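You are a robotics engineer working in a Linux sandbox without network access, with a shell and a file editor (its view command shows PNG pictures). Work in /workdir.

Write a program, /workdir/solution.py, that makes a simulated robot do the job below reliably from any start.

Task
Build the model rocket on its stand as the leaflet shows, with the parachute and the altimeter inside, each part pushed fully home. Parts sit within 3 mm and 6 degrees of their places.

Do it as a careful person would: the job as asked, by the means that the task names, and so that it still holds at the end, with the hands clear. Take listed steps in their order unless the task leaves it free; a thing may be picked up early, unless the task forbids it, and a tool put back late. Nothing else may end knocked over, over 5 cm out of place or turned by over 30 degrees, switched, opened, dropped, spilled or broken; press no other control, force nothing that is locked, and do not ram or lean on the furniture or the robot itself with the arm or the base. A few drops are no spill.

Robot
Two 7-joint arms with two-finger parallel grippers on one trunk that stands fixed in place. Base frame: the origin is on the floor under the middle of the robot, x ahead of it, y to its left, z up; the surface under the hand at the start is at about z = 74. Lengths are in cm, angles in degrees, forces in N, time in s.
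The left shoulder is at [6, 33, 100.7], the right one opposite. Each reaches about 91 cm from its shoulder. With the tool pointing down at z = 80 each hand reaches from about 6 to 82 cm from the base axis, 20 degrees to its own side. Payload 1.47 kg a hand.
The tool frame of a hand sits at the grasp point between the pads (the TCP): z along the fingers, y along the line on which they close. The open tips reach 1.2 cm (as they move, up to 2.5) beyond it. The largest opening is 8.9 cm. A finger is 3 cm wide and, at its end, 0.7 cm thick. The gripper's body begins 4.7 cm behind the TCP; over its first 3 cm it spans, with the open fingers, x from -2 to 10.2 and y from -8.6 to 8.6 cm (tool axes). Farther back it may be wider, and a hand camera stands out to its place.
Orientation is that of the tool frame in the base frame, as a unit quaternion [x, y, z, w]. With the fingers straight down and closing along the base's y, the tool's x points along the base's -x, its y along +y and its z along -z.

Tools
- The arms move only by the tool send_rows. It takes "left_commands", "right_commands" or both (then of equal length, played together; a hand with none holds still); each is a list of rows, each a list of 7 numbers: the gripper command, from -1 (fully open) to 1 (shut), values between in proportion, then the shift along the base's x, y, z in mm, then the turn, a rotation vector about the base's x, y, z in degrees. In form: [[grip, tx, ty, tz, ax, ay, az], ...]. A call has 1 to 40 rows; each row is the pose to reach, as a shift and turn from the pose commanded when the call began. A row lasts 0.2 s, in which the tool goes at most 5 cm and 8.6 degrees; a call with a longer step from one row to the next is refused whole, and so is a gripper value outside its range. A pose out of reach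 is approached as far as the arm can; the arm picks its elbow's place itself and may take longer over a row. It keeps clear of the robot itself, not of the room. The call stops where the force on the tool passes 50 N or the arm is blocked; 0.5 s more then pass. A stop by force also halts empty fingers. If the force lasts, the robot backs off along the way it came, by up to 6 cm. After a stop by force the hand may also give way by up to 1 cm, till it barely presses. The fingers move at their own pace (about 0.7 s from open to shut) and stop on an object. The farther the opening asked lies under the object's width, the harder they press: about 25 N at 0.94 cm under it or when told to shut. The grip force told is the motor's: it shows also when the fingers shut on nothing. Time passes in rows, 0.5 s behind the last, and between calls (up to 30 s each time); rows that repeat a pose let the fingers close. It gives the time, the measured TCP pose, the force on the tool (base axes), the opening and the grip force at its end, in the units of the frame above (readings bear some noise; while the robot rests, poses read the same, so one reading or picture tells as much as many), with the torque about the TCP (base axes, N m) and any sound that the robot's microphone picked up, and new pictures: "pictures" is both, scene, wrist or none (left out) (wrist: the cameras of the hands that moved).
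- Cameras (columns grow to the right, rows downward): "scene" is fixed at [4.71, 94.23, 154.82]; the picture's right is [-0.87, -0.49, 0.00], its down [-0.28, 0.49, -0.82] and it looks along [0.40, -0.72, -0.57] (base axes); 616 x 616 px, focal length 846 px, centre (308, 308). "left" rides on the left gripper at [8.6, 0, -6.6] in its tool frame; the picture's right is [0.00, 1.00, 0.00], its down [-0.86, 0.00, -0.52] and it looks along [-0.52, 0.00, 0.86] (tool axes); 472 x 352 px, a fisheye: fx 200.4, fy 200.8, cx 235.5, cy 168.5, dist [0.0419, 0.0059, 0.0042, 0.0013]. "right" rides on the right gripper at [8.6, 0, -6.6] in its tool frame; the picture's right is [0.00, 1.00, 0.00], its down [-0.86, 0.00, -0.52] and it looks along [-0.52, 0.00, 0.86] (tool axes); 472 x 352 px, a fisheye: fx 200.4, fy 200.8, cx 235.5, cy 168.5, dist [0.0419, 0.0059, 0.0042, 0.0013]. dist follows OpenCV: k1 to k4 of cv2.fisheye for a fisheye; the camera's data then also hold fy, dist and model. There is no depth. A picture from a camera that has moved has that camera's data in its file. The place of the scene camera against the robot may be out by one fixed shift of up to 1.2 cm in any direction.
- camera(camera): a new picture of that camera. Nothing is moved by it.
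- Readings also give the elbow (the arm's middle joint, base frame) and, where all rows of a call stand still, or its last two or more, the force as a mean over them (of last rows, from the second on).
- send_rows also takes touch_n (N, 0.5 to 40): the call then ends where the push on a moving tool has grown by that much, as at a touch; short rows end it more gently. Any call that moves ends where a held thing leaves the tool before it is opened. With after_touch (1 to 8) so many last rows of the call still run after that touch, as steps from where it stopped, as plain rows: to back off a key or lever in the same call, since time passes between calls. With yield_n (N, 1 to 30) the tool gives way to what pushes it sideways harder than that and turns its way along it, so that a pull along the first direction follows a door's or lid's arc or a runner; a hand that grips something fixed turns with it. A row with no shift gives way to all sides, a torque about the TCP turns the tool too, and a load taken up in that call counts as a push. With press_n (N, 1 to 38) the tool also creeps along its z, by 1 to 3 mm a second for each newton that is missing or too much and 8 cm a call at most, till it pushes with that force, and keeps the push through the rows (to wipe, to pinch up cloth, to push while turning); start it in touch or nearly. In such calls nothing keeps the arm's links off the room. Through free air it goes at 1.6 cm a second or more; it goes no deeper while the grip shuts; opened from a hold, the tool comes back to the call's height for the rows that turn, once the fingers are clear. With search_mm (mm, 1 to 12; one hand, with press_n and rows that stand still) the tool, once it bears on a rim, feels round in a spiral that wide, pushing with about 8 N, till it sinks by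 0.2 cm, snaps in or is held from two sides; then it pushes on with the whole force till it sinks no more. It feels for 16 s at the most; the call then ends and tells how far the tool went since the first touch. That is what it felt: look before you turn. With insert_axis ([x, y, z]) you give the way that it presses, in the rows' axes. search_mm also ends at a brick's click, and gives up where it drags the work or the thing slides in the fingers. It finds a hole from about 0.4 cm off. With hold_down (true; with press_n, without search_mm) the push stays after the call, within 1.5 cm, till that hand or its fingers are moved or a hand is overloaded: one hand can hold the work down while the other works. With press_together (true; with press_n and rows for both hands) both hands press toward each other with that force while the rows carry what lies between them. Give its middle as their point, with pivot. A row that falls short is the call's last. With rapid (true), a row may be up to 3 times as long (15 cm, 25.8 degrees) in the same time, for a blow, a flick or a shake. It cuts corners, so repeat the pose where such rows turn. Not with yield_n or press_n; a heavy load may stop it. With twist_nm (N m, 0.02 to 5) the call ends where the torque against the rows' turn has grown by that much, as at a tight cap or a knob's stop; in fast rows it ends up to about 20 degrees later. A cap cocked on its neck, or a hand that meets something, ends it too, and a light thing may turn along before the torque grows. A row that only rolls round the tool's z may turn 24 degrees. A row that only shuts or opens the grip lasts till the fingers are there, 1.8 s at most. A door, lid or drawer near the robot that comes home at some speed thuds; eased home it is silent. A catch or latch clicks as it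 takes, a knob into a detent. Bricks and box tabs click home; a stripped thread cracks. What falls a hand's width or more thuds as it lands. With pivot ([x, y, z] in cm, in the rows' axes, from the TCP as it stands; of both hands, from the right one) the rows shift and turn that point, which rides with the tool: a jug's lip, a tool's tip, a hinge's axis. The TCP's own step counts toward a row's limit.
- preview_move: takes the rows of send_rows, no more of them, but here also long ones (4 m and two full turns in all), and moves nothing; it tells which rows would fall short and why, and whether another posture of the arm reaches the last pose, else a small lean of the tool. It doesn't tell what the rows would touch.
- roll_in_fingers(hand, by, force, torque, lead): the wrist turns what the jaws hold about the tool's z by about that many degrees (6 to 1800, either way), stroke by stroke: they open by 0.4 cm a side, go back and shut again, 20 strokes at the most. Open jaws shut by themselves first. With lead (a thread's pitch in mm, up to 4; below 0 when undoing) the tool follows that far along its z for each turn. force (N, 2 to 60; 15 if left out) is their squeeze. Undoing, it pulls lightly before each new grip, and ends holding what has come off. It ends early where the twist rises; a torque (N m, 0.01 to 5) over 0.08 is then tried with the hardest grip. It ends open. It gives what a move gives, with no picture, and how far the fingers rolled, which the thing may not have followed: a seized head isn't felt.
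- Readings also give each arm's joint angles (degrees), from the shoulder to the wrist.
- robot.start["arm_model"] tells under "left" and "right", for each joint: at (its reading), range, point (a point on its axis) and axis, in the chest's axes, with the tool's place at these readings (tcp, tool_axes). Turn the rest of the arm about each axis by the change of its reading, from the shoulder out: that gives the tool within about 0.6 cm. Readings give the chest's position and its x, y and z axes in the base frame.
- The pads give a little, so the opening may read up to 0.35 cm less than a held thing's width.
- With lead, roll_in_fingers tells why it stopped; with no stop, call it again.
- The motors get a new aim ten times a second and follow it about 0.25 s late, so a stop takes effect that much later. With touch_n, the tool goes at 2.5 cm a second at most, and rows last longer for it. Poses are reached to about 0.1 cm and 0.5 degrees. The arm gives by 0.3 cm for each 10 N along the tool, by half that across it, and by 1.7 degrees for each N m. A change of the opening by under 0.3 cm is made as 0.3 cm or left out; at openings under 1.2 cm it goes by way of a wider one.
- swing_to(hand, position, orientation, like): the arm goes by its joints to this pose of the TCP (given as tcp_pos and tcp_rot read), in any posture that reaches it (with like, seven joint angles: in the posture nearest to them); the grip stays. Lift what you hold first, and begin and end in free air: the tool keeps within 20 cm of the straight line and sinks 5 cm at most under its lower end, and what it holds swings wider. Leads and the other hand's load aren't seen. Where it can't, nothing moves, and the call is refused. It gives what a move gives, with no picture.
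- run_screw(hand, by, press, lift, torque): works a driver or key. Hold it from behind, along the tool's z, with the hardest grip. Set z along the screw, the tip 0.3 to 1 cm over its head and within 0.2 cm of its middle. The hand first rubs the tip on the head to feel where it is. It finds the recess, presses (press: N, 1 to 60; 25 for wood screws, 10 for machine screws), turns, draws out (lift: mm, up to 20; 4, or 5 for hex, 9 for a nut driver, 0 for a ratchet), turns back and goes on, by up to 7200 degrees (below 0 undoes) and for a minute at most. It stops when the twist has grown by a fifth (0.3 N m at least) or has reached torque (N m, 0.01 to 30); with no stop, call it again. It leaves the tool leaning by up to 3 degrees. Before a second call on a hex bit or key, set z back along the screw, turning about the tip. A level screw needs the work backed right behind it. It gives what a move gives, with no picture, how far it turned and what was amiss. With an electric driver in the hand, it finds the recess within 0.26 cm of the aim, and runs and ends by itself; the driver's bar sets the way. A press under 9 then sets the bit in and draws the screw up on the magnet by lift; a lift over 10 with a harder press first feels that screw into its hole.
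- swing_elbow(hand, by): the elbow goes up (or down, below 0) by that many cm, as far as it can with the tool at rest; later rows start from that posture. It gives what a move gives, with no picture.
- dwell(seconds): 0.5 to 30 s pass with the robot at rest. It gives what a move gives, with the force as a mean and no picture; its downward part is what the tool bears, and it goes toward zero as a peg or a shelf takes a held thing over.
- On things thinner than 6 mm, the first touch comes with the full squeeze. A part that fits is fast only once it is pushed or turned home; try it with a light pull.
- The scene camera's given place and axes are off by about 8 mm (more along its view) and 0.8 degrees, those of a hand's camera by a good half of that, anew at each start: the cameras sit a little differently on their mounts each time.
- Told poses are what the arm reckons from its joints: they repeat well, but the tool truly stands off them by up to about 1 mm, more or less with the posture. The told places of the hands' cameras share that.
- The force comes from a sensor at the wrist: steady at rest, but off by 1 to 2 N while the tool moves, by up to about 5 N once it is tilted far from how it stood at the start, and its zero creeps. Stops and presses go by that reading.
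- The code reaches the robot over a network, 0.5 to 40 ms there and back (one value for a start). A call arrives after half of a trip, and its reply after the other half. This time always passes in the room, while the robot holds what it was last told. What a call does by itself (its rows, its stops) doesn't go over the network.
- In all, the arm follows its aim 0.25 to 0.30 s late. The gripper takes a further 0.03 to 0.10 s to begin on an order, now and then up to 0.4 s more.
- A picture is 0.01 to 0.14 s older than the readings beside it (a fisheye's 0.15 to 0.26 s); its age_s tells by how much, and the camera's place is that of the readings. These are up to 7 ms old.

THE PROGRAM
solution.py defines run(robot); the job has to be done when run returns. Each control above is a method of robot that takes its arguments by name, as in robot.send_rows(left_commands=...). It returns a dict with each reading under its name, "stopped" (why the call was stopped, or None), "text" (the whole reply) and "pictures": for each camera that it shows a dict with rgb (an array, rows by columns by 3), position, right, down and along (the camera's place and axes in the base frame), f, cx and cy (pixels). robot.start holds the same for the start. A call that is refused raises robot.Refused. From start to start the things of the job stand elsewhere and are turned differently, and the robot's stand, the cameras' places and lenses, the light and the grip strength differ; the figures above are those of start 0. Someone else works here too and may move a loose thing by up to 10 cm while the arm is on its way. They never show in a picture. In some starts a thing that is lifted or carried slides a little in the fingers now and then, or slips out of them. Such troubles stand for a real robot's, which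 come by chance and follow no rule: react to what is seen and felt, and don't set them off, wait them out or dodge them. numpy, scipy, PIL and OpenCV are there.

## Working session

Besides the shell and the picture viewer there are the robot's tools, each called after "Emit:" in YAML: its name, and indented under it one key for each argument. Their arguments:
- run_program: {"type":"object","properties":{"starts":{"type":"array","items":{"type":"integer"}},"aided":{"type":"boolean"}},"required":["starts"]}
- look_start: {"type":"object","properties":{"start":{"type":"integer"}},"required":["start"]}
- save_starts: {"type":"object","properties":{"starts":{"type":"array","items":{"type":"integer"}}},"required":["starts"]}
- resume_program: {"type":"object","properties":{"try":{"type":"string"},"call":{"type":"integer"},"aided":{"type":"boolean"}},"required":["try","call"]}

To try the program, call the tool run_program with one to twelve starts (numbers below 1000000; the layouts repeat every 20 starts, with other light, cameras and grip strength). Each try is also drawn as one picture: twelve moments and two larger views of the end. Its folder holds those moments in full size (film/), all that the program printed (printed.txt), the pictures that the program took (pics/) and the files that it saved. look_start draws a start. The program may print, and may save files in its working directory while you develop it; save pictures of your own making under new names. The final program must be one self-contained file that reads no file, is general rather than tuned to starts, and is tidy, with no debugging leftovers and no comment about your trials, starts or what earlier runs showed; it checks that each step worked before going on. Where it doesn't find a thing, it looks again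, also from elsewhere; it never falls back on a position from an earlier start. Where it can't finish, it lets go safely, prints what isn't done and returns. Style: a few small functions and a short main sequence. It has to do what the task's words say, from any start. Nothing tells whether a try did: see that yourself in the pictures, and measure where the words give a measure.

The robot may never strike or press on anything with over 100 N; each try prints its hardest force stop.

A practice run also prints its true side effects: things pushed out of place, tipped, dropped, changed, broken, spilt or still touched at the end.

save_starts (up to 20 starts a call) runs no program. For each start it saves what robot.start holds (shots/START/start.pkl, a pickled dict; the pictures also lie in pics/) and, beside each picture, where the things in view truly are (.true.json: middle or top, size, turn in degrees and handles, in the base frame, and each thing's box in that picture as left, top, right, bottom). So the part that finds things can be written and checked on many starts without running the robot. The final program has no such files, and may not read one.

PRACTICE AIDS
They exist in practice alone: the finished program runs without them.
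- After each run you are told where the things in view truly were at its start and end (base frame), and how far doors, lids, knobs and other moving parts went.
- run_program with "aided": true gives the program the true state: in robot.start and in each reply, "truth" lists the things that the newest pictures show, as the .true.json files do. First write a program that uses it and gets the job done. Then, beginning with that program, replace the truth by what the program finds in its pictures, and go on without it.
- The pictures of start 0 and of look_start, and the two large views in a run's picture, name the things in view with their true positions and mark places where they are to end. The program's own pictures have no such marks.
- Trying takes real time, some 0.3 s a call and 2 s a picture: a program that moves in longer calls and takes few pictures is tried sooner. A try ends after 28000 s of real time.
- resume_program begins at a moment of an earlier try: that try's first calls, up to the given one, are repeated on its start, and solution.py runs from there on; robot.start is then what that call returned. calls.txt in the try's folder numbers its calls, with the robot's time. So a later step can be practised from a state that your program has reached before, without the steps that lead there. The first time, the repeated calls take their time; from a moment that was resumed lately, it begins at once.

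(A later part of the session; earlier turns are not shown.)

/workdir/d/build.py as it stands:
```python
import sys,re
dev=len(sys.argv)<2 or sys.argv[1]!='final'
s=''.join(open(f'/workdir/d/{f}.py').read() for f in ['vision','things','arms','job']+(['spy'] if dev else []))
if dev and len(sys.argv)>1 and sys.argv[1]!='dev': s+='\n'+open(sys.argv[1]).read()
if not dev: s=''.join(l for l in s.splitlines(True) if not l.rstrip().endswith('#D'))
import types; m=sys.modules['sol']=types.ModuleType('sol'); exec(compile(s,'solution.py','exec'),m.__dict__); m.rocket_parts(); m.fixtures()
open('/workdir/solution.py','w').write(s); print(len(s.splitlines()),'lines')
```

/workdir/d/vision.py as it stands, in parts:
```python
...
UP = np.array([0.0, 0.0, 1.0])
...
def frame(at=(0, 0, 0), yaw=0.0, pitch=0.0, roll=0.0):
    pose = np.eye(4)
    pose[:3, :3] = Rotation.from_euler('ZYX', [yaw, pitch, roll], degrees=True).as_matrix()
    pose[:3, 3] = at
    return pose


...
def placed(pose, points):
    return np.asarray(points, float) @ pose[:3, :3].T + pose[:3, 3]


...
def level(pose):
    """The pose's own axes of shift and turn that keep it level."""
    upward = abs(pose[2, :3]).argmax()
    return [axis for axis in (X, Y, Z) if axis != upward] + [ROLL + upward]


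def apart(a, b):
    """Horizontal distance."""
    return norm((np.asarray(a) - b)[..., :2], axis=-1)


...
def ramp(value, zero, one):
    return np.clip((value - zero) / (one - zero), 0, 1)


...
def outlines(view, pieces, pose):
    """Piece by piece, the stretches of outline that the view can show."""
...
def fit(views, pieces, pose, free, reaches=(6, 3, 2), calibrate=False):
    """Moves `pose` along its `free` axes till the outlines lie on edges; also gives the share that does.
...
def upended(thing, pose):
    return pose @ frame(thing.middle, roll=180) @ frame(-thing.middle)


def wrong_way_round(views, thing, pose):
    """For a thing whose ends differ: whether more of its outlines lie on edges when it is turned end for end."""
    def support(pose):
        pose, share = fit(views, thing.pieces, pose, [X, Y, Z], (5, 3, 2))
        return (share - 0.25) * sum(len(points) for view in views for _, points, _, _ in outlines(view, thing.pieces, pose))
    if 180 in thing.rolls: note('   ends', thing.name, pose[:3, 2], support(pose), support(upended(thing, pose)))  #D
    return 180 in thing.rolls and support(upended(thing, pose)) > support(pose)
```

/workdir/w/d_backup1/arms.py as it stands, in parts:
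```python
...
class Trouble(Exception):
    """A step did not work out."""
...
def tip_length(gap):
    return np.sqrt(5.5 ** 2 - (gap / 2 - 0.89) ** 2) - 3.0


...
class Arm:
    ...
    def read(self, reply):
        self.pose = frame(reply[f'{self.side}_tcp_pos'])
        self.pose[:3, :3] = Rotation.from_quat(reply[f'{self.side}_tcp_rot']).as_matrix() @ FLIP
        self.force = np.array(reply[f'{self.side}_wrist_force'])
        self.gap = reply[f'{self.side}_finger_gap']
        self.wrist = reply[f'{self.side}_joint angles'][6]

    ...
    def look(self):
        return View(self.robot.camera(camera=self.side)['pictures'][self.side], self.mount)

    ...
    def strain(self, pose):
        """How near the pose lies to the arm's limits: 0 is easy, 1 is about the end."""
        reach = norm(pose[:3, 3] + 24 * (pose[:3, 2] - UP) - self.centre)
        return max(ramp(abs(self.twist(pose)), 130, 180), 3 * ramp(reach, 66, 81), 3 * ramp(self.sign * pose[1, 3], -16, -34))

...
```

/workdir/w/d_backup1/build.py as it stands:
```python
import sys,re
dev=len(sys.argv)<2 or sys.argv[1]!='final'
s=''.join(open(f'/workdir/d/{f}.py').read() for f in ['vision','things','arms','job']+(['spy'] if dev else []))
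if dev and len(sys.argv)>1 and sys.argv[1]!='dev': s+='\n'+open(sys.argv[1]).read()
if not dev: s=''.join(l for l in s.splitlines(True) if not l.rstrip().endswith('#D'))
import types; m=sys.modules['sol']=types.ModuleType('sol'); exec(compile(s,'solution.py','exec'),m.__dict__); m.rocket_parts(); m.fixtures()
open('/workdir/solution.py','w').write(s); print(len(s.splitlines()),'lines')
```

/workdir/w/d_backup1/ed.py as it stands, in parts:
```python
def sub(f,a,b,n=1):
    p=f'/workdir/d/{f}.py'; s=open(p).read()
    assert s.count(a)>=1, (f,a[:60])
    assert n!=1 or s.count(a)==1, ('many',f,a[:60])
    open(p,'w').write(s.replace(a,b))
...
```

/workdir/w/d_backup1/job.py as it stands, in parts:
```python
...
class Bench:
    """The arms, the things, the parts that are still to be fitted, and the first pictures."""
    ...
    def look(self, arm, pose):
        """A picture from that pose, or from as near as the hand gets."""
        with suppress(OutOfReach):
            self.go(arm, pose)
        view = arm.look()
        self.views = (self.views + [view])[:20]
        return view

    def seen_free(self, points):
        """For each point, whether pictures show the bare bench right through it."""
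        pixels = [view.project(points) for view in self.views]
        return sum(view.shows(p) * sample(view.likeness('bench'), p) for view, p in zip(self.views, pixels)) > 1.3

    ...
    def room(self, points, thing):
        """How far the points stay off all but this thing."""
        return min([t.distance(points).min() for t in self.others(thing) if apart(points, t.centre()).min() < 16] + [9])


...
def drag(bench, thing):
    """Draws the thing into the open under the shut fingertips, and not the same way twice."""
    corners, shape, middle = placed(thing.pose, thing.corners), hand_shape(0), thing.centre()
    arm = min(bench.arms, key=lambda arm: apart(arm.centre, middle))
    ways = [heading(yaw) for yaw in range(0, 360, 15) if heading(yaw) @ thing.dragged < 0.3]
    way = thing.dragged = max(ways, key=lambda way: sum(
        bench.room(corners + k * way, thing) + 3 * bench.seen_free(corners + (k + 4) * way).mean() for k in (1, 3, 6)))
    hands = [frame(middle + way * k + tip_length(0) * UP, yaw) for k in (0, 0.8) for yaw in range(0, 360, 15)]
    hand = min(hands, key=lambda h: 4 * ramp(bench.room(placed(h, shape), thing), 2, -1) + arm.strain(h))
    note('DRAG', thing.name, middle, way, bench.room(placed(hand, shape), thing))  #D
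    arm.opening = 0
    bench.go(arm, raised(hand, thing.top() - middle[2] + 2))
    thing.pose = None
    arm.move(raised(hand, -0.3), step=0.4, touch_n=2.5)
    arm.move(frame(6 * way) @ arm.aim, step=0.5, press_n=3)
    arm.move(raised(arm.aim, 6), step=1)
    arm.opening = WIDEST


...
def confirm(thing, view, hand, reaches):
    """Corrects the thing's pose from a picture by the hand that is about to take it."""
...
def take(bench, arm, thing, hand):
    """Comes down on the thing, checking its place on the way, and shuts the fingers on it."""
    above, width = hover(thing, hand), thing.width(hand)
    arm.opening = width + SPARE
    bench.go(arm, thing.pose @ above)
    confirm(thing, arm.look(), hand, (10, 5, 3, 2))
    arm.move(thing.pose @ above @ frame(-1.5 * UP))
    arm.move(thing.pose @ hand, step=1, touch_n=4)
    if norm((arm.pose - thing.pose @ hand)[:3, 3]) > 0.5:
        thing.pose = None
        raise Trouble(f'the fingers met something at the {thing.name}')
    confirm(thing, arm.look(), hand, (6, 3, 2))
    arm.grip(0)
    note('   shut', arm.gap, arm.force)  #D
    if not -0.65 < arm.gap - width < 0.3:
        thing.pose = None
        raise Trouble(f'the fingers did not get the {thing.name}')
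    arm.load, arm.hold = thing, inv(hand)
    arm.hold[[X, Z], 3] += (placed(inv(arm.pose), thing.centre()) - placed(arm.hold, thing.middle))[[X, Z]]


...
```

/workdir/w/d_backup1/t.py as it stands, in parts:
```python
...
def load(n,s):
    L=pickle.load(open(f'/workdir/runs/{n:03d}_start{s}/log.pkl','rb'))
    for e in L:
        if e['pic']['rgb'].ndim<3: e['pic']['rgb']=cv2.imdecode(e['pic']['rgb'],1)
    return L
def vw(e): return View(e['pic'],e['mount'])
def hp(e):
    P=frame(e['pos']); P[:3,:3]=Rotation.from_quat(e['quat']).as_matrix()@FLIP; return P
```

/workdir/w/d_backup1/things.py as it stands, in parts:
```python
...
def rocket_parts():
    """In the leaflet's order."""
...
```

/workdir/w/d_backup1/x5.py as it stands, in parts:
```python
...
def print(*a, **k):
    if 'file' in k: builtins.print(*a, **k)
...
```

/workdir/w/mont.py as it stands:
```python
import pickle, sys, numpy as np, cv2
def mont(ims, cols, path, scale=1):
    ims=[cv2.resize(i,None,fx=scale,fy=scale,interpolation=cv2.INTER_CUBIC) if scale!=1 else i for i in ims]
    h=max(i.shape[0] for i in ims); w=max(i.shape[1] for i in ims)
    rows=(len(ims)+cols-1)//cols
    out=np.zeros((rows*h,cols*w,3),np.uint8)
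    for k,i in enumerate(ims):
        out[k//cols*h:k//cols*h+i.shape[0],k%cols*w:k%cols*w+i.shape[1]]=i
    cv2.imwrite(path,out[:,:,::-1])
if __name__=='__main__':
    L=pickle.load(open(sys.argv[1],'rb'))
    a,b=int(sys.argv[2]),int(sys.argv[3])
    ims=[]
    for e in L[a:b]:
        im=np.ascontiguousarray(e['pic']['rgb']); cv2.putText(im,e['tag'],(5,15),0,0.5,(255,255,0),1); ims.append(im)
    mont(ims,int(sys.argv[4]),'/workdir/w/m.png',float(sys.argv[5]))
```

```bash
cd /workdir && cat d/v.py d/t.py; ls d/; sed -n 1,60p d/t28.py; grep -n -A3 -B12 '189.75' runs/033_start51/out.txt
```

```text
# usage: v.py [crop|full] scale cols run:idx,idx ...
import sys,pickle,glob,cv2,numpy as np
sys.path.insert(0,'/workdir/w')
from mont import mont
mode,scale,cols=sys.argv[1],float(sys.argv[2]),int(sys.argv[3]); ims=[]
for a in sys.argv[4:]:
    r,idx=a.split(':'); n,s=r.split('_'); L=pickle.load(open(f'/workdir/runs/{int(n):03d}_start{s}/log.pkl','rb'))
    for i in idx.split(','):
        for k in (range(int(i.split('-')[0]),int(i.split('-')[1])+1) if '-' in i[1:] else [int(i)]):
            if k>=len(L): continue
            e=L[k]; im=e['pic']['rgb']; im=cv2.imdecode(im,1) if im.ndim<3 else im
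            if mode=='crop': im=im[100:320,126:346]
            im=cv2.resize(np.ascontiguousarray(im),None,fx=scale,fy=scale,interpolation=cv2.INTER_CUBIC); cv2.putText(im,r+' '+e['tag'],(5,15),0,0.5,(255,255,0),1); ims.append(im)
mont(ims,cols,'/workdir/w/m.png')
import sys,pickle,glob,time
sys.path.insert(0,'/workdir/w')
import os
for _f in ('vision','things','arms','job'):
    if os.path.exists(f'/workdir/d/{_f}.py'): exec(compile(open(f'/workdir/d/{_f}.py').read(),_f+'.py','exec'))
from mont import mont
np.set_printoptions(precision=2,suppress=True,linewidth=200)
NAMES={'body tube':'white body tube','parachute':'packed parachute','coupler':'blue coupler','altimeter':'rocket altimeter','clear tube':'clear payload tube','nose cone':'red nose cone','stand':'rocket tail','fin holder':'fin holder'}
def draw(view,pieces,pose,half=60,scale=4,reach=2):
    c=view.project(placed(pose,np.concatenate([p.corners for p in pieces]))); c=(c.min(0)+c.max(0))/2
    M=np.array([[scale,0,scale*(half-c[0])],[0,scale,scale*(half-c[1])]],float)
    im=cv2.warpAffine(view.picture['rgb'],M,(int(2*half*scale),)*2,flags=cv2.INTER_CUBIC)
    pts,pix,n,ok=edges(view,pieces,pose,reach)
    for q,e,o in zip(view.project(placed(pose,pts)),pix,ok):
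        cv2.circle(im,tuple(np.round(M@[*q,1]).astype(int)),1,(0,255,0) if o and np.linalg.norm(q-e)<1 else (255,0,255),-1)
    return im
def note(*a): print(*[('%.2f' % x if isinstance(x, (float, np.floating)) else x) for x in a])
def load(n,s):
    L=pickle.load(open(f'/workdir/runs/{n:03d}_start{s}/log.pkl','rb'))
    for e in L:
        if e['pic']['rgb'].ndim<3: e['pic']['rgb']=cv2.imdecode(e['pic']['rgb'],1)
    return L
def vw(e): return View(e['pic'],e['mount'])
def hp(e):
    P=frame(e['pos']); P[:3,:3]=Rotation.from_quat(e['quat']).as_matrix()@FLIP; return P
arms.py
build.py
e.py
ed.py
j.py
job.py
m0.pkl
mounts.pkl
p.py
s.py
spy.py
t.py
t1.py
t10.py
t11.py
t12.py
t13.py
t14.py
t15.py
t16.py
t17.py
t18.py
t19.py
t2.py
t20.py
t21.py
t22.py
t23.py
t24.py
t25.py
t26.py
t27.py
t28.py
t3.py
t4.py
t5.py
t6.py
t7.py
t8.py
t9.py
things.py
v.py
vision.py
x1.py
x2.py
x3.py
x4.py
x5.py
x6.py
x7.py
exec(open('/workdir/d/t27.py').read().replace("__name__=='__main__'","0"))
note=lambda *a:0
def sup(views,t,pose):
    out=[]
    for p in (pose,pose@frame(t.middle,roll=180)@frame(-t.middle)):
        p,sh=fit(views,t.pieces,p,[X,Y,Z],(5,3,2)); n=sum(len(o[1]) for v in views for o in outlines(v,t.pieces,p)); out.append(round((sh-.25)*n))
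    return out
parts={t.name:t for t in rocket_parts()}
t=parts['coupler']; views=[V[c] for c in (376,379,382,385)]
p=locate(views,t,grid((50.6,-20),4,(0,2)),[],True); print('108 lying (wrong first)',p[:3,2],sup(views,t,p))
print('108 seated upside down',sup([V[436],V[439]],t,frame((42.75,-0.95,88.6))))
ims=[]; S={}
for f in sorted(glob.glob('/workdir/runs/02[2-9]_start*/log.pkl')):
    n,s=f.split('/')[3].split('_start'); L=load(int(n),s); tags=[e['tag'].split()[1] for e in L]
    for i in range(24,len(L)-4):
        name=L[i]['todo'][0]
        if name not in('coupler','altimeter','parachute'): continue
        t=parts[name]
        if tags[i:i+4]==['look_round']*4 and tags[i+4]=='take' and L[i+4]['poses'].get(name) is not None:
            views=[vw(e) for e in L[i:i+4]]; p=L[i+4]['poses'][name]
            print(f'{n}_{s}:{i}',name,p[:3,2],sup(views,t,p))
            im=np.vstack([np.hstack([draw(v,t.pieces,p,25,3) for v in views[k:k+2]]) for k in (0,2)]); cv2.putText(im,f'{n}_{s}:{i}',(5,15),0,.5,(255,255,0)); ims.append(im)
        if tags[i:i+2]==['seated']*2 and name not in L[i+2]['todo']:
            S.setdefault(name,[]).append(-np.diff(sup([vw(e) for e in L[i:i+2]],t,L[i]['poses'][name]))[0])
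for k in S: print('seated',k,sorted(map(int,S[k])))
mont(ims,6,'/workdir/w/m.png')
176- 413  87   716       guess coupler [ 64.53 -18.81  76.15] [-0.97  0.23  0.  ] vote 0.73 share 0.76 0.77 False
177- 427  91   744       guess coupler [ 64.46 -18.77  76.27] [-0.07 -0.05 -1.  ] vote 0.82 share 0.60 0.70 False
178- 427  91   744       guess coupler [ 64.41 -18.76  75.73] [0. 0. 1.] vote 0.81 share 0.41 0.48 False
179- 427  91   744       guess coupler [ 64.55 -18.78  76.24] [-0.62  0.17  0.77] vote 0.80 share 0.47 0.51 False
180- 427  91   744       guess coupler [ 64.58 -18.78  76.49] [ 0.64 -0.    0.77] vote 0.80 share 0.43 0.50 False
181- 427  91   744       guess coupler [ 64.48 -18.77  76.15] [0.18 0.98 0.  ] vote 0.80 share 0.57 0.57 False
182- 427  91   744       guess coupler [ 64.49 -18.83  76.08] [-0.19 -0.88  0.44] vote 0.78 share 0.46 0.54 False
183- 427  91   744       guess coupler [ 64.48 -18.79  76.15] [ 0.98 -0.2   0.  ] vote 0.78 share 0.93 0.94 False
184- 427  91   744       guess coupler [ 64.48 -18.73  76.11] [0.19 0.88 0.43] vote 0.77 share 0.48 0.57 False
185- 427  91   744       guess coupler [ 64.51 -18.78  76.15] [-0.16 -0.99  0.  ] vote 0.77 share 0.56 0.56 False
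186- 427  91   744       guess coupler [ 64.5  -18.79  76.15] [-0.98  0.2   0.  ] vote 0.75 share 0.92 0.93 False
187- 427  91   744       guess coupler [ 64.48 -18.79  76.15] [ 0.98 -0.19  0.  ] vote 0.40 share 0.93 0.94 False
188: 427  91   744    ends coupler [ 0.98 -0.2   0.  ] 189.75 187.50
189- 427  91   744 seek coupler [ 64.45 -18.79  76.15] err [0.08 0.01 0.05] true [64.4, -18.8, 76.1] tilt 90/90
190- 430  91   758 grasp coupler right yaw 168.72 up 1.00 rel 0.00 cost 0.55 room 7.72
191- 434  92   764    confirm coupler 0.86 [0.   0.06 0.  ] err [0.09 0.06 0.05] true [64.4, -18.8, 76.1] tilt 90/90
```

```bash
cd /workdir && python3 - <<'E'
import pickle
L=pickle.load(open('runs/033_start51/log.pkl','rb'))
print([(i,e['tag']) for i,e in enumerate(L) if 84<=i<=100])
E
python3 d/v.py crop 2 4 33_51:87-94
```

```text
[(84, '84 survey'), (85, '85 survey'), (86, '86 survey'), (87, '87 survey'), (88, '88 look_round'), (89, '89 look_round'), (90, '90 look_round'), (91, '91 look_round'), (92, '92 take'), (93, '93 take'), (94, '94 take'), (95, '95 take'), (96, '96 line_up_part'), (97, '97 seated'), (98, '98 seated'), (99, '99 take'), (100, '100 take')]
```

View /workdir/w/m.png

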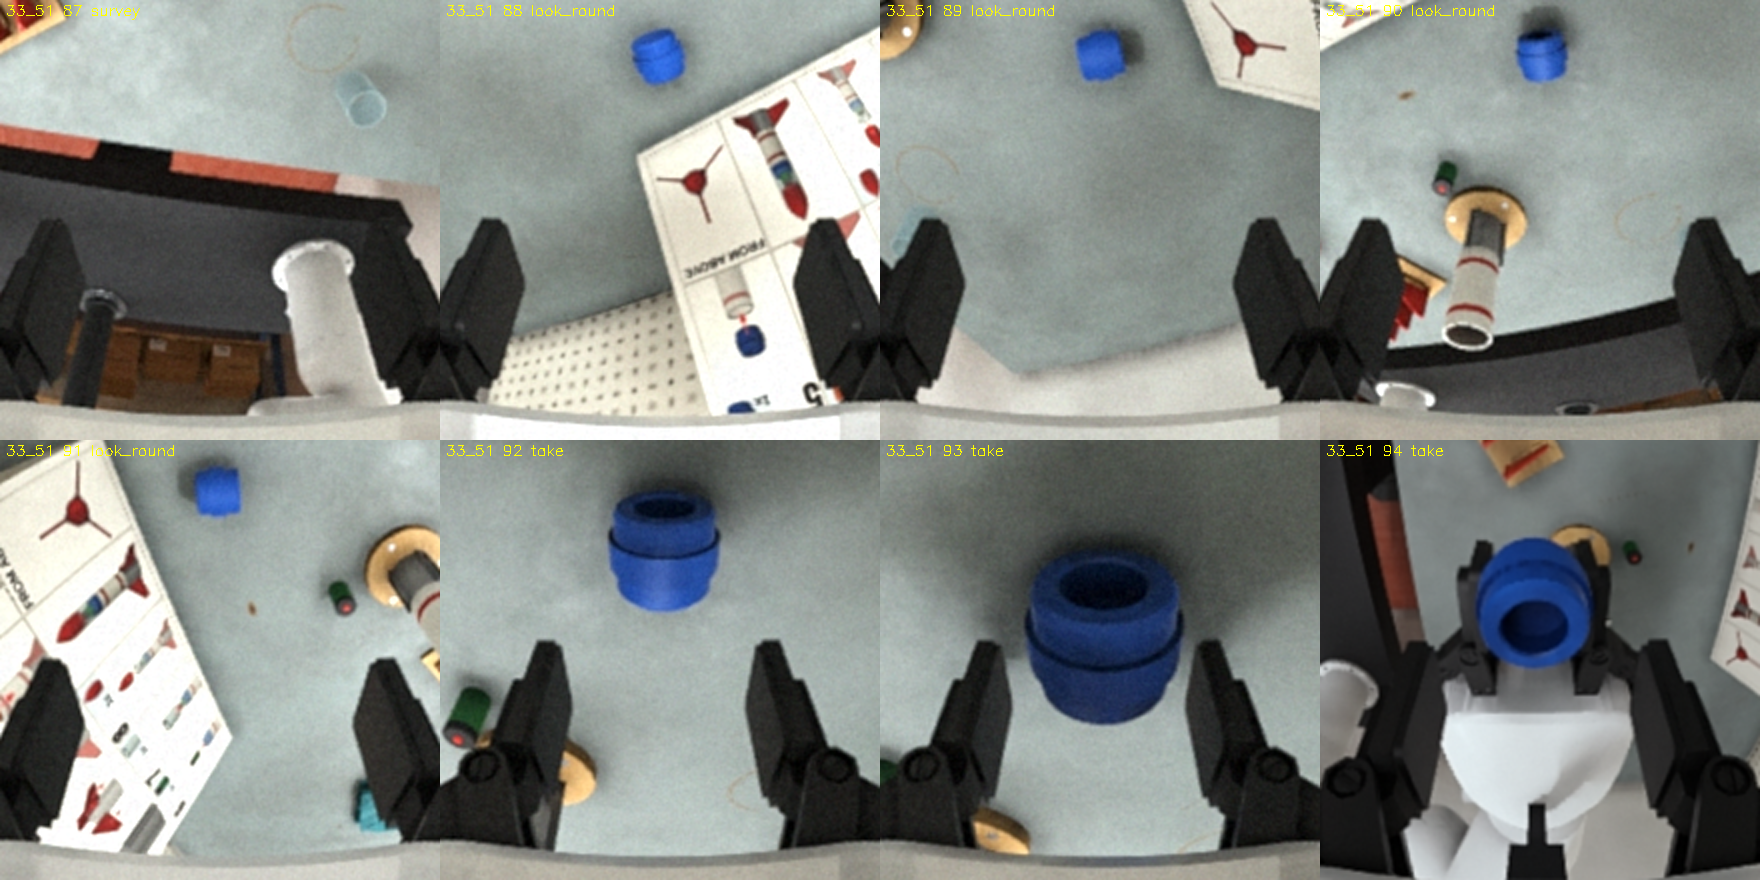

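```bash
cd /workdir && cat > d/t29.py <<'E'
exec(open('/workdir/d/t.py').read())
note=lambda *a:0
from multiprocessing import Pool
def sup(views,t,pose):
    out=[]
    for p in (pose,upended(t,pose)):
        p,sh=fit(views,t.pieces,p,[X,Y,Z],(5,3,2)); n=sum(len(o[1]) for v in views for o in outlines(v,t.pieces,p)); out.append(round((sh-.25)*n))
    return out
parts={t.name:t for t in rocket_parts()}
def job(f):
    n,s=f.split('/')[3].split('_start'); L=load(int(n),s); tags=[e['tag'].split()[1] for e in L]; out=[]
    for i in range(24,len(L)-2):
        name=L[i]['todo'][0]
        if name not in('coupler','altimeter') or tags[i]!='take': continue
        t=parts[name]; p=L[i]['poses'].get(name)
        if p is None: continue
        v=vw(L[i]); hand=inv(p)@hp(L[i])
        if np.linalg.norm(hand[:3,3])>15: continue
        p,sh=fit([v],t.pieces,p,level(inv(hand)),(10,5,3,2))
        if sh<.3: continue
        out.append((name,f'{n}_{s}:{i}',round(p[2,2],1),round(hand[2,2],1),round(np.linalg.norm(hand[:3,3]-t.middle),1),round(sh,2),*sup([v],t,p)))
    return out
if __name__=='__main__':
    with Pool(6) as P: R=sum(P.map(job,sorted(glob.glob('/workdir/runs/02[2-9]_start*/log.pkl')+glob.glob('/workdir/runs/03[0-9]_start*/log.pkl'))),[])
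    for name in ('coupler','altimeter'):
        for near in (0,1):
            r=[x for x in R if x[0]==name and (x[4]<4.5)==near and x[2]>.95]
            print(name,'upright','near' if near else 'far',len(r),sorted(x[6]-x[7] for x in r)[:12])
    for x in R:
        if x[2]<=.95: print(*x)
E
nproc; time python3 -W ignore d/t29.py
```

```text
2
coupler upright far 35 [31, 40, 41, 41, 42, 43, 43, 44, 44, 44, 44, 44]
coupler upright near 35 [14, 23, 23, 23, 24, 24, 29, 30, 32, 33, 35, 35]
altimeter upright far 33 [36, 42, 47, 48, 49, 50, 52, 52, 52, 52, 53, 54]
altimeter upright near 33 [34, 40, 46, 47, 47, 47, 49, 50, 50, 52, 53, 54]
altimeter 026_11:118 0.0 -0.0 5.8 0.88 76 55
altimeter 026_11:119 0.0 0.0 2.4 0.67 60 38
coupler 029_39:65 -1.0 -0.7 7.1 0.9 66 100
coupler 029_39:66 -1.0 -0.7 3.5 0.89 80 91
coupler 029_39:79 -1.0 -0.7 7.1 1.0 86 96
coupler 029_39:80 -1.0 -0.7 3.5 0.85 66 90
coupler 029_39:93 -1.0 -0.7 7.1 1.0 77 63
coupler 029_39:94 -1.0 -0.7 3.6 0.84 64 47
coupler 029_39:95 0.9 1.0 6.3 0.65 66 58
coupler 029_39:96 0.9 1.0 2.0 0.42 48 60
altimeter 033_45:127 0.0 -0.0 5.6 0.69 59 37
altimeter 033_45:128 0.0 -0.0 1.5 0.55 65 34
altimeter 033_45:135 0.0 0.0 5.9 0.9 90 34
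altimeter 033_45:136 0.0 -0.0 2.4 0.92 114 23
altimeter 033_45:175 0.0 -0.0 6.0 0.78 60 48
altimeter 033_45:176 0.0 -0.0 2.4 0.64 53 49
altimeter 033_45:191 0.4 0.0 5.9 0.87 100 35
altimeter 033_45:192 0.4 -0.0 2.5 0.76 96 34
coupler 033_51:92 0.0 0.0 7.0 0.86 107 80
coupler 033_51:93 0.0 -0.0 2.6 0.77 106 73
altimeter 033_51:113 0.0 -0.0 5.9 0.85 63 51
altimeter 033_51:114 0.0 -0.0 2.4 0.57 42 50
altimeter 033_51:127 0.0 -0.0 5.8 0.85 96 40
altimeter 033_51:128 0.0 0.0 2.5 0.86 117 44
altimeter 033_51:143 0.5 0.9 6.4 0.85 84 34
altimeter 033_51:144 0.5 0.9 2.2 0.75 111 20
altimeter 033_55:111 0.0 -0.0 5.9 0.84 84 32
altimeter 033_55:112 0.0 0.0 2.5 0.87 116 36
altimeter 033_55:127 0.0 0.0 5.8 0.87 89 30
altimeter 033_55:140 0.0 0.0 5.8 0.88 91 33
altimeter 033_55:141 0.0 0.0 2.4 0.73 89 22
coupler 033_58:77 -1.0 -0.7 7.1 1.0 82 66
coupler 033_58:78 -1.0 -0.7 3.5 0.83 63 45
coupler 033_58:79 0.9 1.0 6.2 0.95 129 81
coupler 033_58:80 0.9 1.0 1.9 0.63 118 70
coupler 033_58:93 0.7 0.9 6.8 0.99 130 87
coupler 033_58:94 0.7 0.9 2.0 0.72 92 70
real	0m28.391s
user	0m50.037s
sys	0m2.588s
```

```bash
cd /workdir && python3 - <<'E'
import sys; sys.path.insert(0,'d')
from ed import *
import inspect, ed
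print(inspect.getsource(ed))
E
python3 -W ignore d/s.py 33 58 | tail -32
```

```text
def sub(f,a,b,n=1):
    p=f'/workdir/d/{f}.py'; s=open(p).read()
    assert s.count(a)>=1, (f,a[:60])
    assert n!=1 or s.count(a)==1, ('many',f,a[:60])
    open(p,'w').write(s.replace(a,b))
def cut(f,a,b,new):
    p=f'/workdir/d/{f}.py'; s=open(p).read(); i=s.index(a); j=s.index(b,i) if b else len(s)
    open(p,'w').write(s[:i]+new+s[j:])

 551 111  altime right | short right [ 75.99 -15.86 87.34] 0.23 [ -2.14 -0.74 -13.18 -0.07 -0.46 0. ]
 585 117  altime right | DRAG altimeter [ 78.92 -15.56 75.09] [-0.5 -0.87 0. ] 9
 587 117  altime right | >> ['right hand out of reach, approached as far as the arm can: row 2 (row 2: the arm is stretched; short by 2.8 cm and 0.0 degrees)']
 587 117  altime right | short right [ 78.52 -16.26 80.61] -0.00 [-22.27 -6.24 17.02 0. 0.11 -0.11]
 587 117  altime right | TROUBLE the right arm does not get there
 589 117  altime right | >> ['right hand out of reach, approached as far as the arm can: row 3 (row 3: the arm is stretched; short by 1.3 cm and 0.0 degrees)']
 589 117  altime right | short right [ 76.27 -16.84 87.32] -0.11 [ -2.04 0.34 -25.92 -0. -0.23 0. ]
 623 123  altime right | DRAG altimeter [ 78.92 -15.56 75.09] [-0.97 0.26 0. ] 9
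 625 123  altime right | >> ['right hand out of reach, approached as far as the arm can: row 2 (row 2: the arm is stretched; short by 2.6 cm and 0.0 degrees)']
 625 123  altime right | short right [ 78.14 -15.36 80.61] -0.00 [-20.14 -4.93 17.32 -0.23 -0.11 0.11]
 625 123  altime right | TROUBLE the right arm does not get there
 627 123  altime right | >> ['right hand out of reach, approached as far as the arm can: row 2 (row 2: the arm is stretched; short by 0.7 cm and 0.0 degrees)']
 627 123  altime right | short right [ 76.12 -15.86 87.28] 0.07 [ -1.92 -0.28 -32.26 -0.07 -0.05 -0.07]
 661 129  altime right | DRAG altimeter [ 78.92 -15.56 75.09] [-0.5 -0.87 0. ] 9
 663 129  altime right | >> ['right hand out of reach, approached as far as the arm can: row 2 (row 2: the arm is stretched; short by 2.9 cm and 0.0 degrees)']
 663 129  altime right | short right [ 78.52 -16.26 80.61] -0.00 [-22.37 -4.84 17.42 0. 0. 0. ]
 663 129  altime right | TROUBLE the right arm does not get there
 665 129  altime right | >> ['right hand out of reach, approached as far as the arm can: row 2 (row 2: the arm is stretched; short by 0.7 cm and 0.0 degrees)']
 665 129  altime right | short right [ 76.28 -16.74 87.35] -0.00 [ -1.8 -1.36 -31.4 -0.11 -0.05 0. ]
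 699 135  altime right | DRAG altimeter [ 78.92 -15.56 75.09] [-0.97 0.26 0. ] 9
 701 135  altime right | >> ['right hand out of reach, approached as far as the arm can: row 2 (row 2: the arm is stretched; short by 2.8 cm and 0.0 degrees)']
 701 135  altime right | short right [ 78.14 -15.36 80.61] -0.00 [-21.04 -6.33 17.12 -0.23 0.11 -0.11]
 701 135  altime right | TROUBLE the right arm does not get there
 703 135  altime right | >> ['right hand out of reach, approached as far as the arm can: row 2 (row 2: the arm is stretched; short by 0.7 cm and 0.0 degrees)']
 703 135  altime right | short right [ 76.05 -15.99 87.36] 0.11 [ -2.12 0.04 -32.74 -0.11 0. 0.34]
 737 141  altime right | DRAG altimeter [ 78.92 -15.56 75.09] [-0.5 -0.87 0. ] 9
 739 141  altime right | >> ['right hand out of reach, approached as far as the arm can: row 2 (row 2: the arm is stretched; short by 2.8 cm and 0.0 degrees)']
 739 141  altime right | short right [ 78.52 -16.26 80.61] -0.00 [-22.27 -5.24 17.52 0.11 0. 0.11]
 739 141  altime right | TROUBLE the right arm does not get there
 741 141  altime right | >> ['right hand out of reach, approached as far as the arm can: row 3 (row 3: the arm is stretched; short by 1.3 cm and 0.0 degrees)']
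 741 141  altime right | short right [ 76.29 -16.78 87.36] 0.11 [ -2.5 -1. -25.8 0. 0. 0. ]
 743 141  altime right | END ['altimeter', 'clear tube', 'nose cone']
```

```bash
cd /workdir && cat d/x7.py && cp -r d w/d_backup2 && python3 - <<'E'
import sys; sys.path.insert(0,'d')
from ed import *
sub('job',"""    confirm(thing, arm.look(), hand, (10, 5, 3, 2))
""","""    view = arm.look()
    confirm(thing, view, hand, (10, 5, 3, 2))
    if wrong_way_round([view], thing, thing.pose):
        thing.pose = upended(thing, thing.pose)
        raise Trouble(f'the {thing.name} is the other way round')
""")
sub('job','''    """Draws the thing into the open under the shut fingertips, and not the same way twice."""''','''    """Draws the thing into the open and into reach under the shut fingertips, and not the same way twice."""''')
sub('job',"""        bench.room(corners + k * way, thing) + 3 * bench.seen_free(corners + (k + 4) * way).mean() for k in (1, 3, 6)))
    hands = [frame(middle + way * k + tip_length(0) * UP, yaw) for k in (0, 0.8) for yaw in range(0, 360, 15)]
    hand = min(hands, key=lambda h: 4 * ramp(bench.room(placed(h, shape), thing), 2, -1) + arm.strain(h))
""","""        bench.room(corners + k * way, thing) + 3 * bench.seen_free(corners + (k + 4) * way).mean()
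        - max(apart(middle + k * way, arm.centre), 62) for k in (1, 3, 6)))
    hands = [frame(middle + way * k, yaw, lean) @ frame(tip_length(0) * UP)
             for k in (0, 0.8) for yaw in range(0, 360, 15) for lean in (0, 30)]
    hand = min(hands, key=lambda h: 4 * (ramp(bench.room(placed(h, shape), thing), 2, -1) - h[2, 2]) + arm.strain(h))
""")
E
python3 d/build.py d/x7.py
```

```text
# drops parts somewhere on their way
import random

DROP = dict(done=Counter(), count=0, at=None, rng=None)
def hook(spy, name, k):
    b = SPY['bench']
    if DROP['rng'] is None: DROP['rng'] = random.Random(int(spy.start['pictures']['left']['rgb'].sum()) + SEED)
    rng = DROP['rng']
    if b.todo and b.todo[0].name == STOP: b.todo.clear(); raise Trouble('enough')
    if name == 'send_rows':
        side = 'left' if 'left_commands' in k else 'right'; arm = b.arms[side == 'right']; rows = k[side + '_commands']
        if arm.load and DROP['done'][arm.load.name] < TIMES and arm.load.name in WHICH and b.todo[0] is arm.load and by_top(arm.hold) and arm.pose[2, 3] < 100 and not b.other_arm(arm).load:
            if DROP['at'] is None: DROP['at'], DROP['count'] = rng.randint(*SPAN), 0
            j = DROP['at'] - DROP['count']
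            if 'touch_n' in k: j = 0
            if j < len(rows):
                DROP['done'][arm.load.name] += 1; DROP['at'] = None
                g = 1 - 2 * (arm.gap + 1.2) / WIDEST
                new = [list(r) for r in rows[:j + 2]]
                for r in new[max(j - 2, 0):]: r[0] = g
                r = spy.robot.send_rows(**{side + '_commands': new})
                r = spy.robot.send_rows(**{side + '_commands': [[1, 0, 0, 0, 0, 0, 0]] * 2})
                note('DROP', arm.load.name, r[side + '_tcp_pos'])
                return {**r, 'stopped': 'the held thing left the tool'}
            DROP['count'] += len(rows)
    return getattr(spy.robot, name)(**k)
import builtins
def print(*a, **k):
    if 'file' in k: builtins.print(*a, **k)
SEED, TIMES, SPAN, STOP = 0, 2, (6, 14), 'none'
WHICH = ['parachute', 'coupler', 'altimeter']
_build = build
def build(bench):
    bench.todo[:] = [t for t in bench.todo if t.round]
    _build(bench)
1223 lines
```

Emit:
run_program:
  starts: [58]
  aided: true

```text
start 58: the program ran to its end; ended at 1357 s after 733 calls; force stops 0; side effects: rkt chute on the floor; picture: runs/034_start58/film.png
truly, at the start (base frame, cm): rocket fin middle [32.8, 20.5, 77.3], turned 13.0 degrees; rocket fin middle [33.9, 16.1, 77.3], turned 13.0 degrees; rocket fin middle [34.9, 11.7, 77.3], turned 13.0 degrees; white body tube middle [47.5, -11.2, 78.5], turned -38.0 degrees; packed parachute middle [46.8, -20.8, 76.4], turned -13.0 degrees; blue coupler middle [60.6, -4.6, 75.7], turned -53.0 degrees; rocket altimeter middle [60.3, -15.2, 75.7], turned -103.0 degrees; clear payload tube middle [29.7, -11.5, 76.8], turned 103.0 degrees; red nose cone middle [57.1, 25.7, 77.8], turned 165.0 degrees; rocket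 tail middle [48.1, -1.0, 79.0], turned -90.0 degrees; fin holder middle [33.8, 16.1, 74.9], turned -77.0 degrees
truly, at the end (base frame, cm): rocket fin middle [32.8, 20.5, 77.3], turned 13.0 degrees; rocket fin middle [33.9, 16.1, 77.3], turned 13.0 degrees; rocket fin middle [34.9, 11.7, 77.3], turned 13.0 degrees; white body tube middle [47.8, -1.1, 85.3], turned -30.0 degrees; blue coupler middle [60.6, -4.6, 75.7], turned -53.0 degrees; rocket altimeter middle [60.3, -15.2, 75.7], turned -103.0 degrees; clear payload tube middle [29.7, -11.5, 76.8], turned 103.0 degrees; red nose cone middle [57.1, 25.7, 77.8], turned 165.0 degrees; folded teal t-shirt middle [43.8, 49.8, 77.1], turned -89.0 degrees; folded teal t-shirt middle [44.1, 50.2, 75.0], turned -91.0 degrees
```

```bash
cd /workdir && grep -h -E 'calibrated|found|fins' runs/033_start58/out.txt; sed -n 500,552p runs/033_start58/calls.txt | cut -c1-150 | grep -n -i -E 'swing|camera' | tail -8; grep -E 'DROP|seek' runs/033_start58/out.txt | tail -4; cat d/spy.py
```

```text
  49  12    71 calibrated right 0.92 [ 0.27 -0.07  1.25 -0.15 -0.12 -0.01] [47.74 -1.15 74.  ] 0.04 0.30
  72  19   105 calibrated left 0.90 [-0.32 -0.52  0.05 -0.06  0.31 -0.13] [47.74 -0.85 74.  ] 0.07 0.32
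  86  23   133 fins [0.14 0.16 0.12 0.62 0.62 0.67]
  86  23   133 found body tube err [-0.02 -0.08  0.  ] true [47.5, -11.2, 78.5] tilt 0/0
  86  23   133 found parachute err [-0.01 -0.14  0.  ] true [46.8, -20.8, 76.4] tilt 0/0
  86  23   133 found coupler err [-0.14 -0.    0.03] true [60.6, -4.6, 75.7] tilt 0/0
  86  23   133 found altimeter err [-0.05 -0.06 -0.05] true [60.3, -15.2, 75.7] tilt 0/0
  86  23   133 found clear tube err [ 0.   -0.27  0.  ] true [29.7, -11.5, 76.8] tilt 0/0
  86  23   133 found nose cone err [-0.22 -0.02  0.08] true [57.1, 25.7, 77.8] tilt 0/0
22:521 907.9 s camera
26:525 914.5 s camera
28:527 926.2 s swing_to
31:530 930.7 s camera
35:534 936.5 s camera
39:538 941.4 s camera
43:542 946.4 s camera
45:544 960.1 s swing_to
 386  80   687 DROP coupler [48.15, -0.7, 96.38]
 437  92   778 seek coupler [47.72 -1.29 90.82] err [-0.09 -0.11 -0.09] true [47.8, -1.3, 91.1] tilt 42/43
 487  99   861 DROP altimeter [60.18, -15.37, 99.44]
 537 111   946 seek altimeter [ 79.37 -15.4   74.72] err [-0.08 -0.26 -0.01] true [79.0, -15.3, 75.1] tilt 90/90


import pickle, sys, traceback
NAMES = {'body tube': 'white body tube', 'parachute': 'packed parachute', 'coupler': 'blue coupler', 'altimeter': 'rocket altimeter',
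         'clear tube': 'clear payload tube', 'nose cone': 'red nose cone', 'stand': 'rocket tail', 'fin holder': 'fin holder'}
SPY = dict(log=[], truth=[], t=0, calls=0)

np.set_printoptions(precision=2, suppress=True, linewidth=200)


def note(*a):
    with open('out.txt', 'a') as f:
        print('%4d %3d %5.0f' % (SPY['calls'], len(SPY['log']) - 1, SPY['t']), *[('%.2f' % x if isinstance(x, (float, np.floating)) else x) for x in a], file=f)


def err(thing):
    if thing.pose is None:
        return 'NONE'
    c = thing.centre()
    ts = [t for t in SPY['truth'] if t['name'] == NAMES.get(thing.name, 'rocket fin')]
    if not ts:
        return 'unseen'
    t = min(ts, key=lambda t: norm(t['centre'] - c))
    return 'err %s true %s tilt %.0f/%s' % (c - t['centre'], t['centre'], np.degrees(np.arccos(np.clip(thing.pose[2, 2], -1, 1))), t['tilt'])


def tail_yaw():
    return [t['yaw'] + 90 for t in SPY['truth'] if 'tail' in t['name']]


def hook(spy, name, k):
    return getattr(spy.robot, name)(**k)


class Spy:
    def __init__(self, robot):
        self.robot, self.start, self.Refused = robot, robot.start, robot.Refused
        self.last = robot.start

    def __getattr__(self, name):
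        def call(**k):
            r = hook(self, name, k)
            SPY['calls'] += 1
            SPY['t'] = r.get('time_s', SPY['t'])
            if 'left_tcp_pos' in r or 'right_tcp_pos' in r:
                self.last = {**self.last, **r}
            if name not in ('camera', 'preview_move'):
                with open('joints.txt', 'a') as f:
                    for side in ('left', 'right'):
                        if side + '_commands' in k or k.get('hand') == side:
                            fr, tags = sys._getframe(1), []
                            while fr and len(tags) < 5: tags.append(fr.f_code.co_name); fr = fr.f_back
                            print(SPY['calls'], side[0], np.round(r[side + '_tcp_pos']), np.round(r[side + '_joint angles']), np.round(r[side + '_elbow']), *tags[1:], file=f)
            extra = [l for l in r['text'].split('\n') if l and not l.startswith(('left_', 'right_', 'chest', 'time_s')) and 'joints allow' not in l]
            if name not in ('camera', 'preview_move') and (r['stopped'] or extra) and not (len(extra) == 1 and 'as much as was asked' in extra[0]):
                note('   >>', name, str(extra)[:200])
            if name == 'camera':
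                side = k['camera']
                if r.get('truth'):
                    seen = {t['name'] for t in r['truth']}
                    SPY['truth'] = [t for t in SPY['truth'] if t['name'] not in seen] + r['truth']
                f, tags = sys._getframe(2), []
                while f and len(tags) < 2:
                    if f.f_code.co_name not in ('look', '<listcomp>', '<genexpr>', 'surveys'):
                        tags.append(f.f_code.co_name)
                    f = f.f_back
                b = SPY['bench']
                SPY['log'].append(dict(tag='%d %s' % (len(SPY['log']), tags[0]), pic=r['pictures'][side], side=side, truth=r.get('truth'), mount=b.arms[side == 'right'].mount,
                                       poses={t.name: t.pose for t in b.others(None)}, todo=[t.name for t in b.todo],
                                       pos=self.last.get(side + '_tcp_pos'), quat=self.last.get(side + '_tcp_rot'), gap=self.last.get(side + '_finger_gap'), call=SPY['calls']))
            return r
        return call

    def save(self):
        note('END', [t.name for t in SPY['bench'].todo])
        for e in SPY['log']:
            e['pic'] = {**e['pic'], 'rgb': cv2.imencode('.png', np.ascontiguousarray(e['pic']['rgb']))[1]}
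        pickle.dump(SPY['log'], open('log.pkl', 'wb'))


def held(arm):
    thing = arm.load
    c = placed(arm.held(), thing.middle)
    ts = [t for t in SPY['truth'] if t['name'] == NAMES.get(thing.name, 'rocket fin')]
    if not ts:
        return ''
    t = min(ts, key=lambda t: norm(t['centre'] - c))
    return 'TRUE %s tilt %s' % ((t['centre'] - c) @ arm.held()[:3, :3], t['tilt'])
```

```bash
cd /workdir && cat > d/mk8.py <<'E'
# usage: mk8.py RUN START CALL  -> d/x8.py : the program's state at that call, for resume_program
import sys,pickle,re,numpy as np
n,s,call=map(int,sys.argv[1:4]); d=f'/workdir/runs/{n:03d}_start{s}/'
L=pickle.load(open(d+'log.pkl','rb')); e=[e for e in L if e['call']<=call][-1]
M={x['side']:x['mount'].tolist() for x in L}
A={}
for l in open(d+'out.txt'):
    if 'calibrated' in l:
        m=re.search(r'calibrated (\w+) .*\] \[(.*)\] (\S+)',l); A[m[1]]=([float(v) for v in m[2].split()],float(m[3]))
P={k:v.round(4).tolist() for k,v in e['poses'].items()}
open('/workdir/d/x8.py','w').write(f'''
import builtins
def print(*a, **k):
    if 'file' in k: builtins.print(*a, **k)
_init = Bench.__init__
def __init(self, robot):
    _init(self, robot)
    for arm in self.arms:
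        arm.mount[:] = {M}[arm.side]; arm.axis = frame(*{A}[arm.side])
    for t in [self.stand, self.tail, self.holder, *self.parts]:
        t.pose = {P}.get(t.name); t.pose = None if t.pose is None else np.array(t.pose)
    self.todo[:] = [t for t in self.parts if t.name in {e['todo']}]
Bench.__init__ = __init
''')
print(e['todo'],list(P))
E
python3 d/mk8.py 33 58 544 && python3 d/build.py d/x8.py
```

```text
['altimeter', 'clear tube', 'nose cone'] ['stand', 'tail', 'fin holder', 'fin 1', 'fin 2', 'fin 3', 'body tube', 'parachute', 'coupler', 'clear tube', 'nose cone']
1201 lines
```

Emit:
resume_program:
  try: "033_start58"
  call: 544
  aided: true

```text
start 58: the program ran to its end; ended at 2055 s after 612 calls; force stops 0; side effects: none; picture: runs/035_start58/film.png
truly, at the start (base frame, cm): rocket fin middle [32.8, 20.5, 77.3], turned 13.0 degrees; rocket fin middle [33.9, 16.1, 77.3], turned 13.0 degrees; rocket fin middle [34.9, 11.7, 77.3], turned 13.0 degrees; white body tube middle [47.5, -11.2, 78.5], turned -38.0 degrees; packed parachute middle [46.8, -20.8, 76.4], turned -13.0 degrees; blue coupler middle [60.6, -4.6, 75.7], turned -53.0 degrees; rocket altimeter middle [60.3, -15.2, 75.7], turned -103.0 degrees; clear payload tube middle [29.7, -11.5, 76.8], turned 103.0 degrees; red nose cone middle [57.1, 25.7, 77.8], turned 165.0 degrees; rocket tail middle [48.1, -1.0, 79.0], turned -90.0 degrees; fin holder middle [33.8, 16.1, 74.9], turned -77.0 degrees
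truly, at the end (base frame, cm): rocket fin middle [32.8, 20.5, 77.3], turned 13.0 degrees; rocket fin middle [33.9, 16.1, 77.3], turned 13.0 degrees; rocket fin middle [34.9, 11.7, 77.3], turned 13.0 degrees; white body tube middle [47.7, -1.0, 85.3], turned -39.0 degrees; blue coupler middle [47.8, -0.9, 90.3], turned 128.0 degrees; rocket altimeter middle [47.8, -0.9, 92.7], turned -42.0 degrees; clear payload tube middle [47.8, -0.9, 93.8], turned -89.0 degrees; red nose cone middle [47.7, -0.8, 99.2], turned 129.0 degrees; folded teal t-shirt middle [43.8, 49.8, 77.1], turned -89.0 degrees; folded teal t-shirt middle [44.1, 50.2, 75.0], turned -91.0 degrees
```

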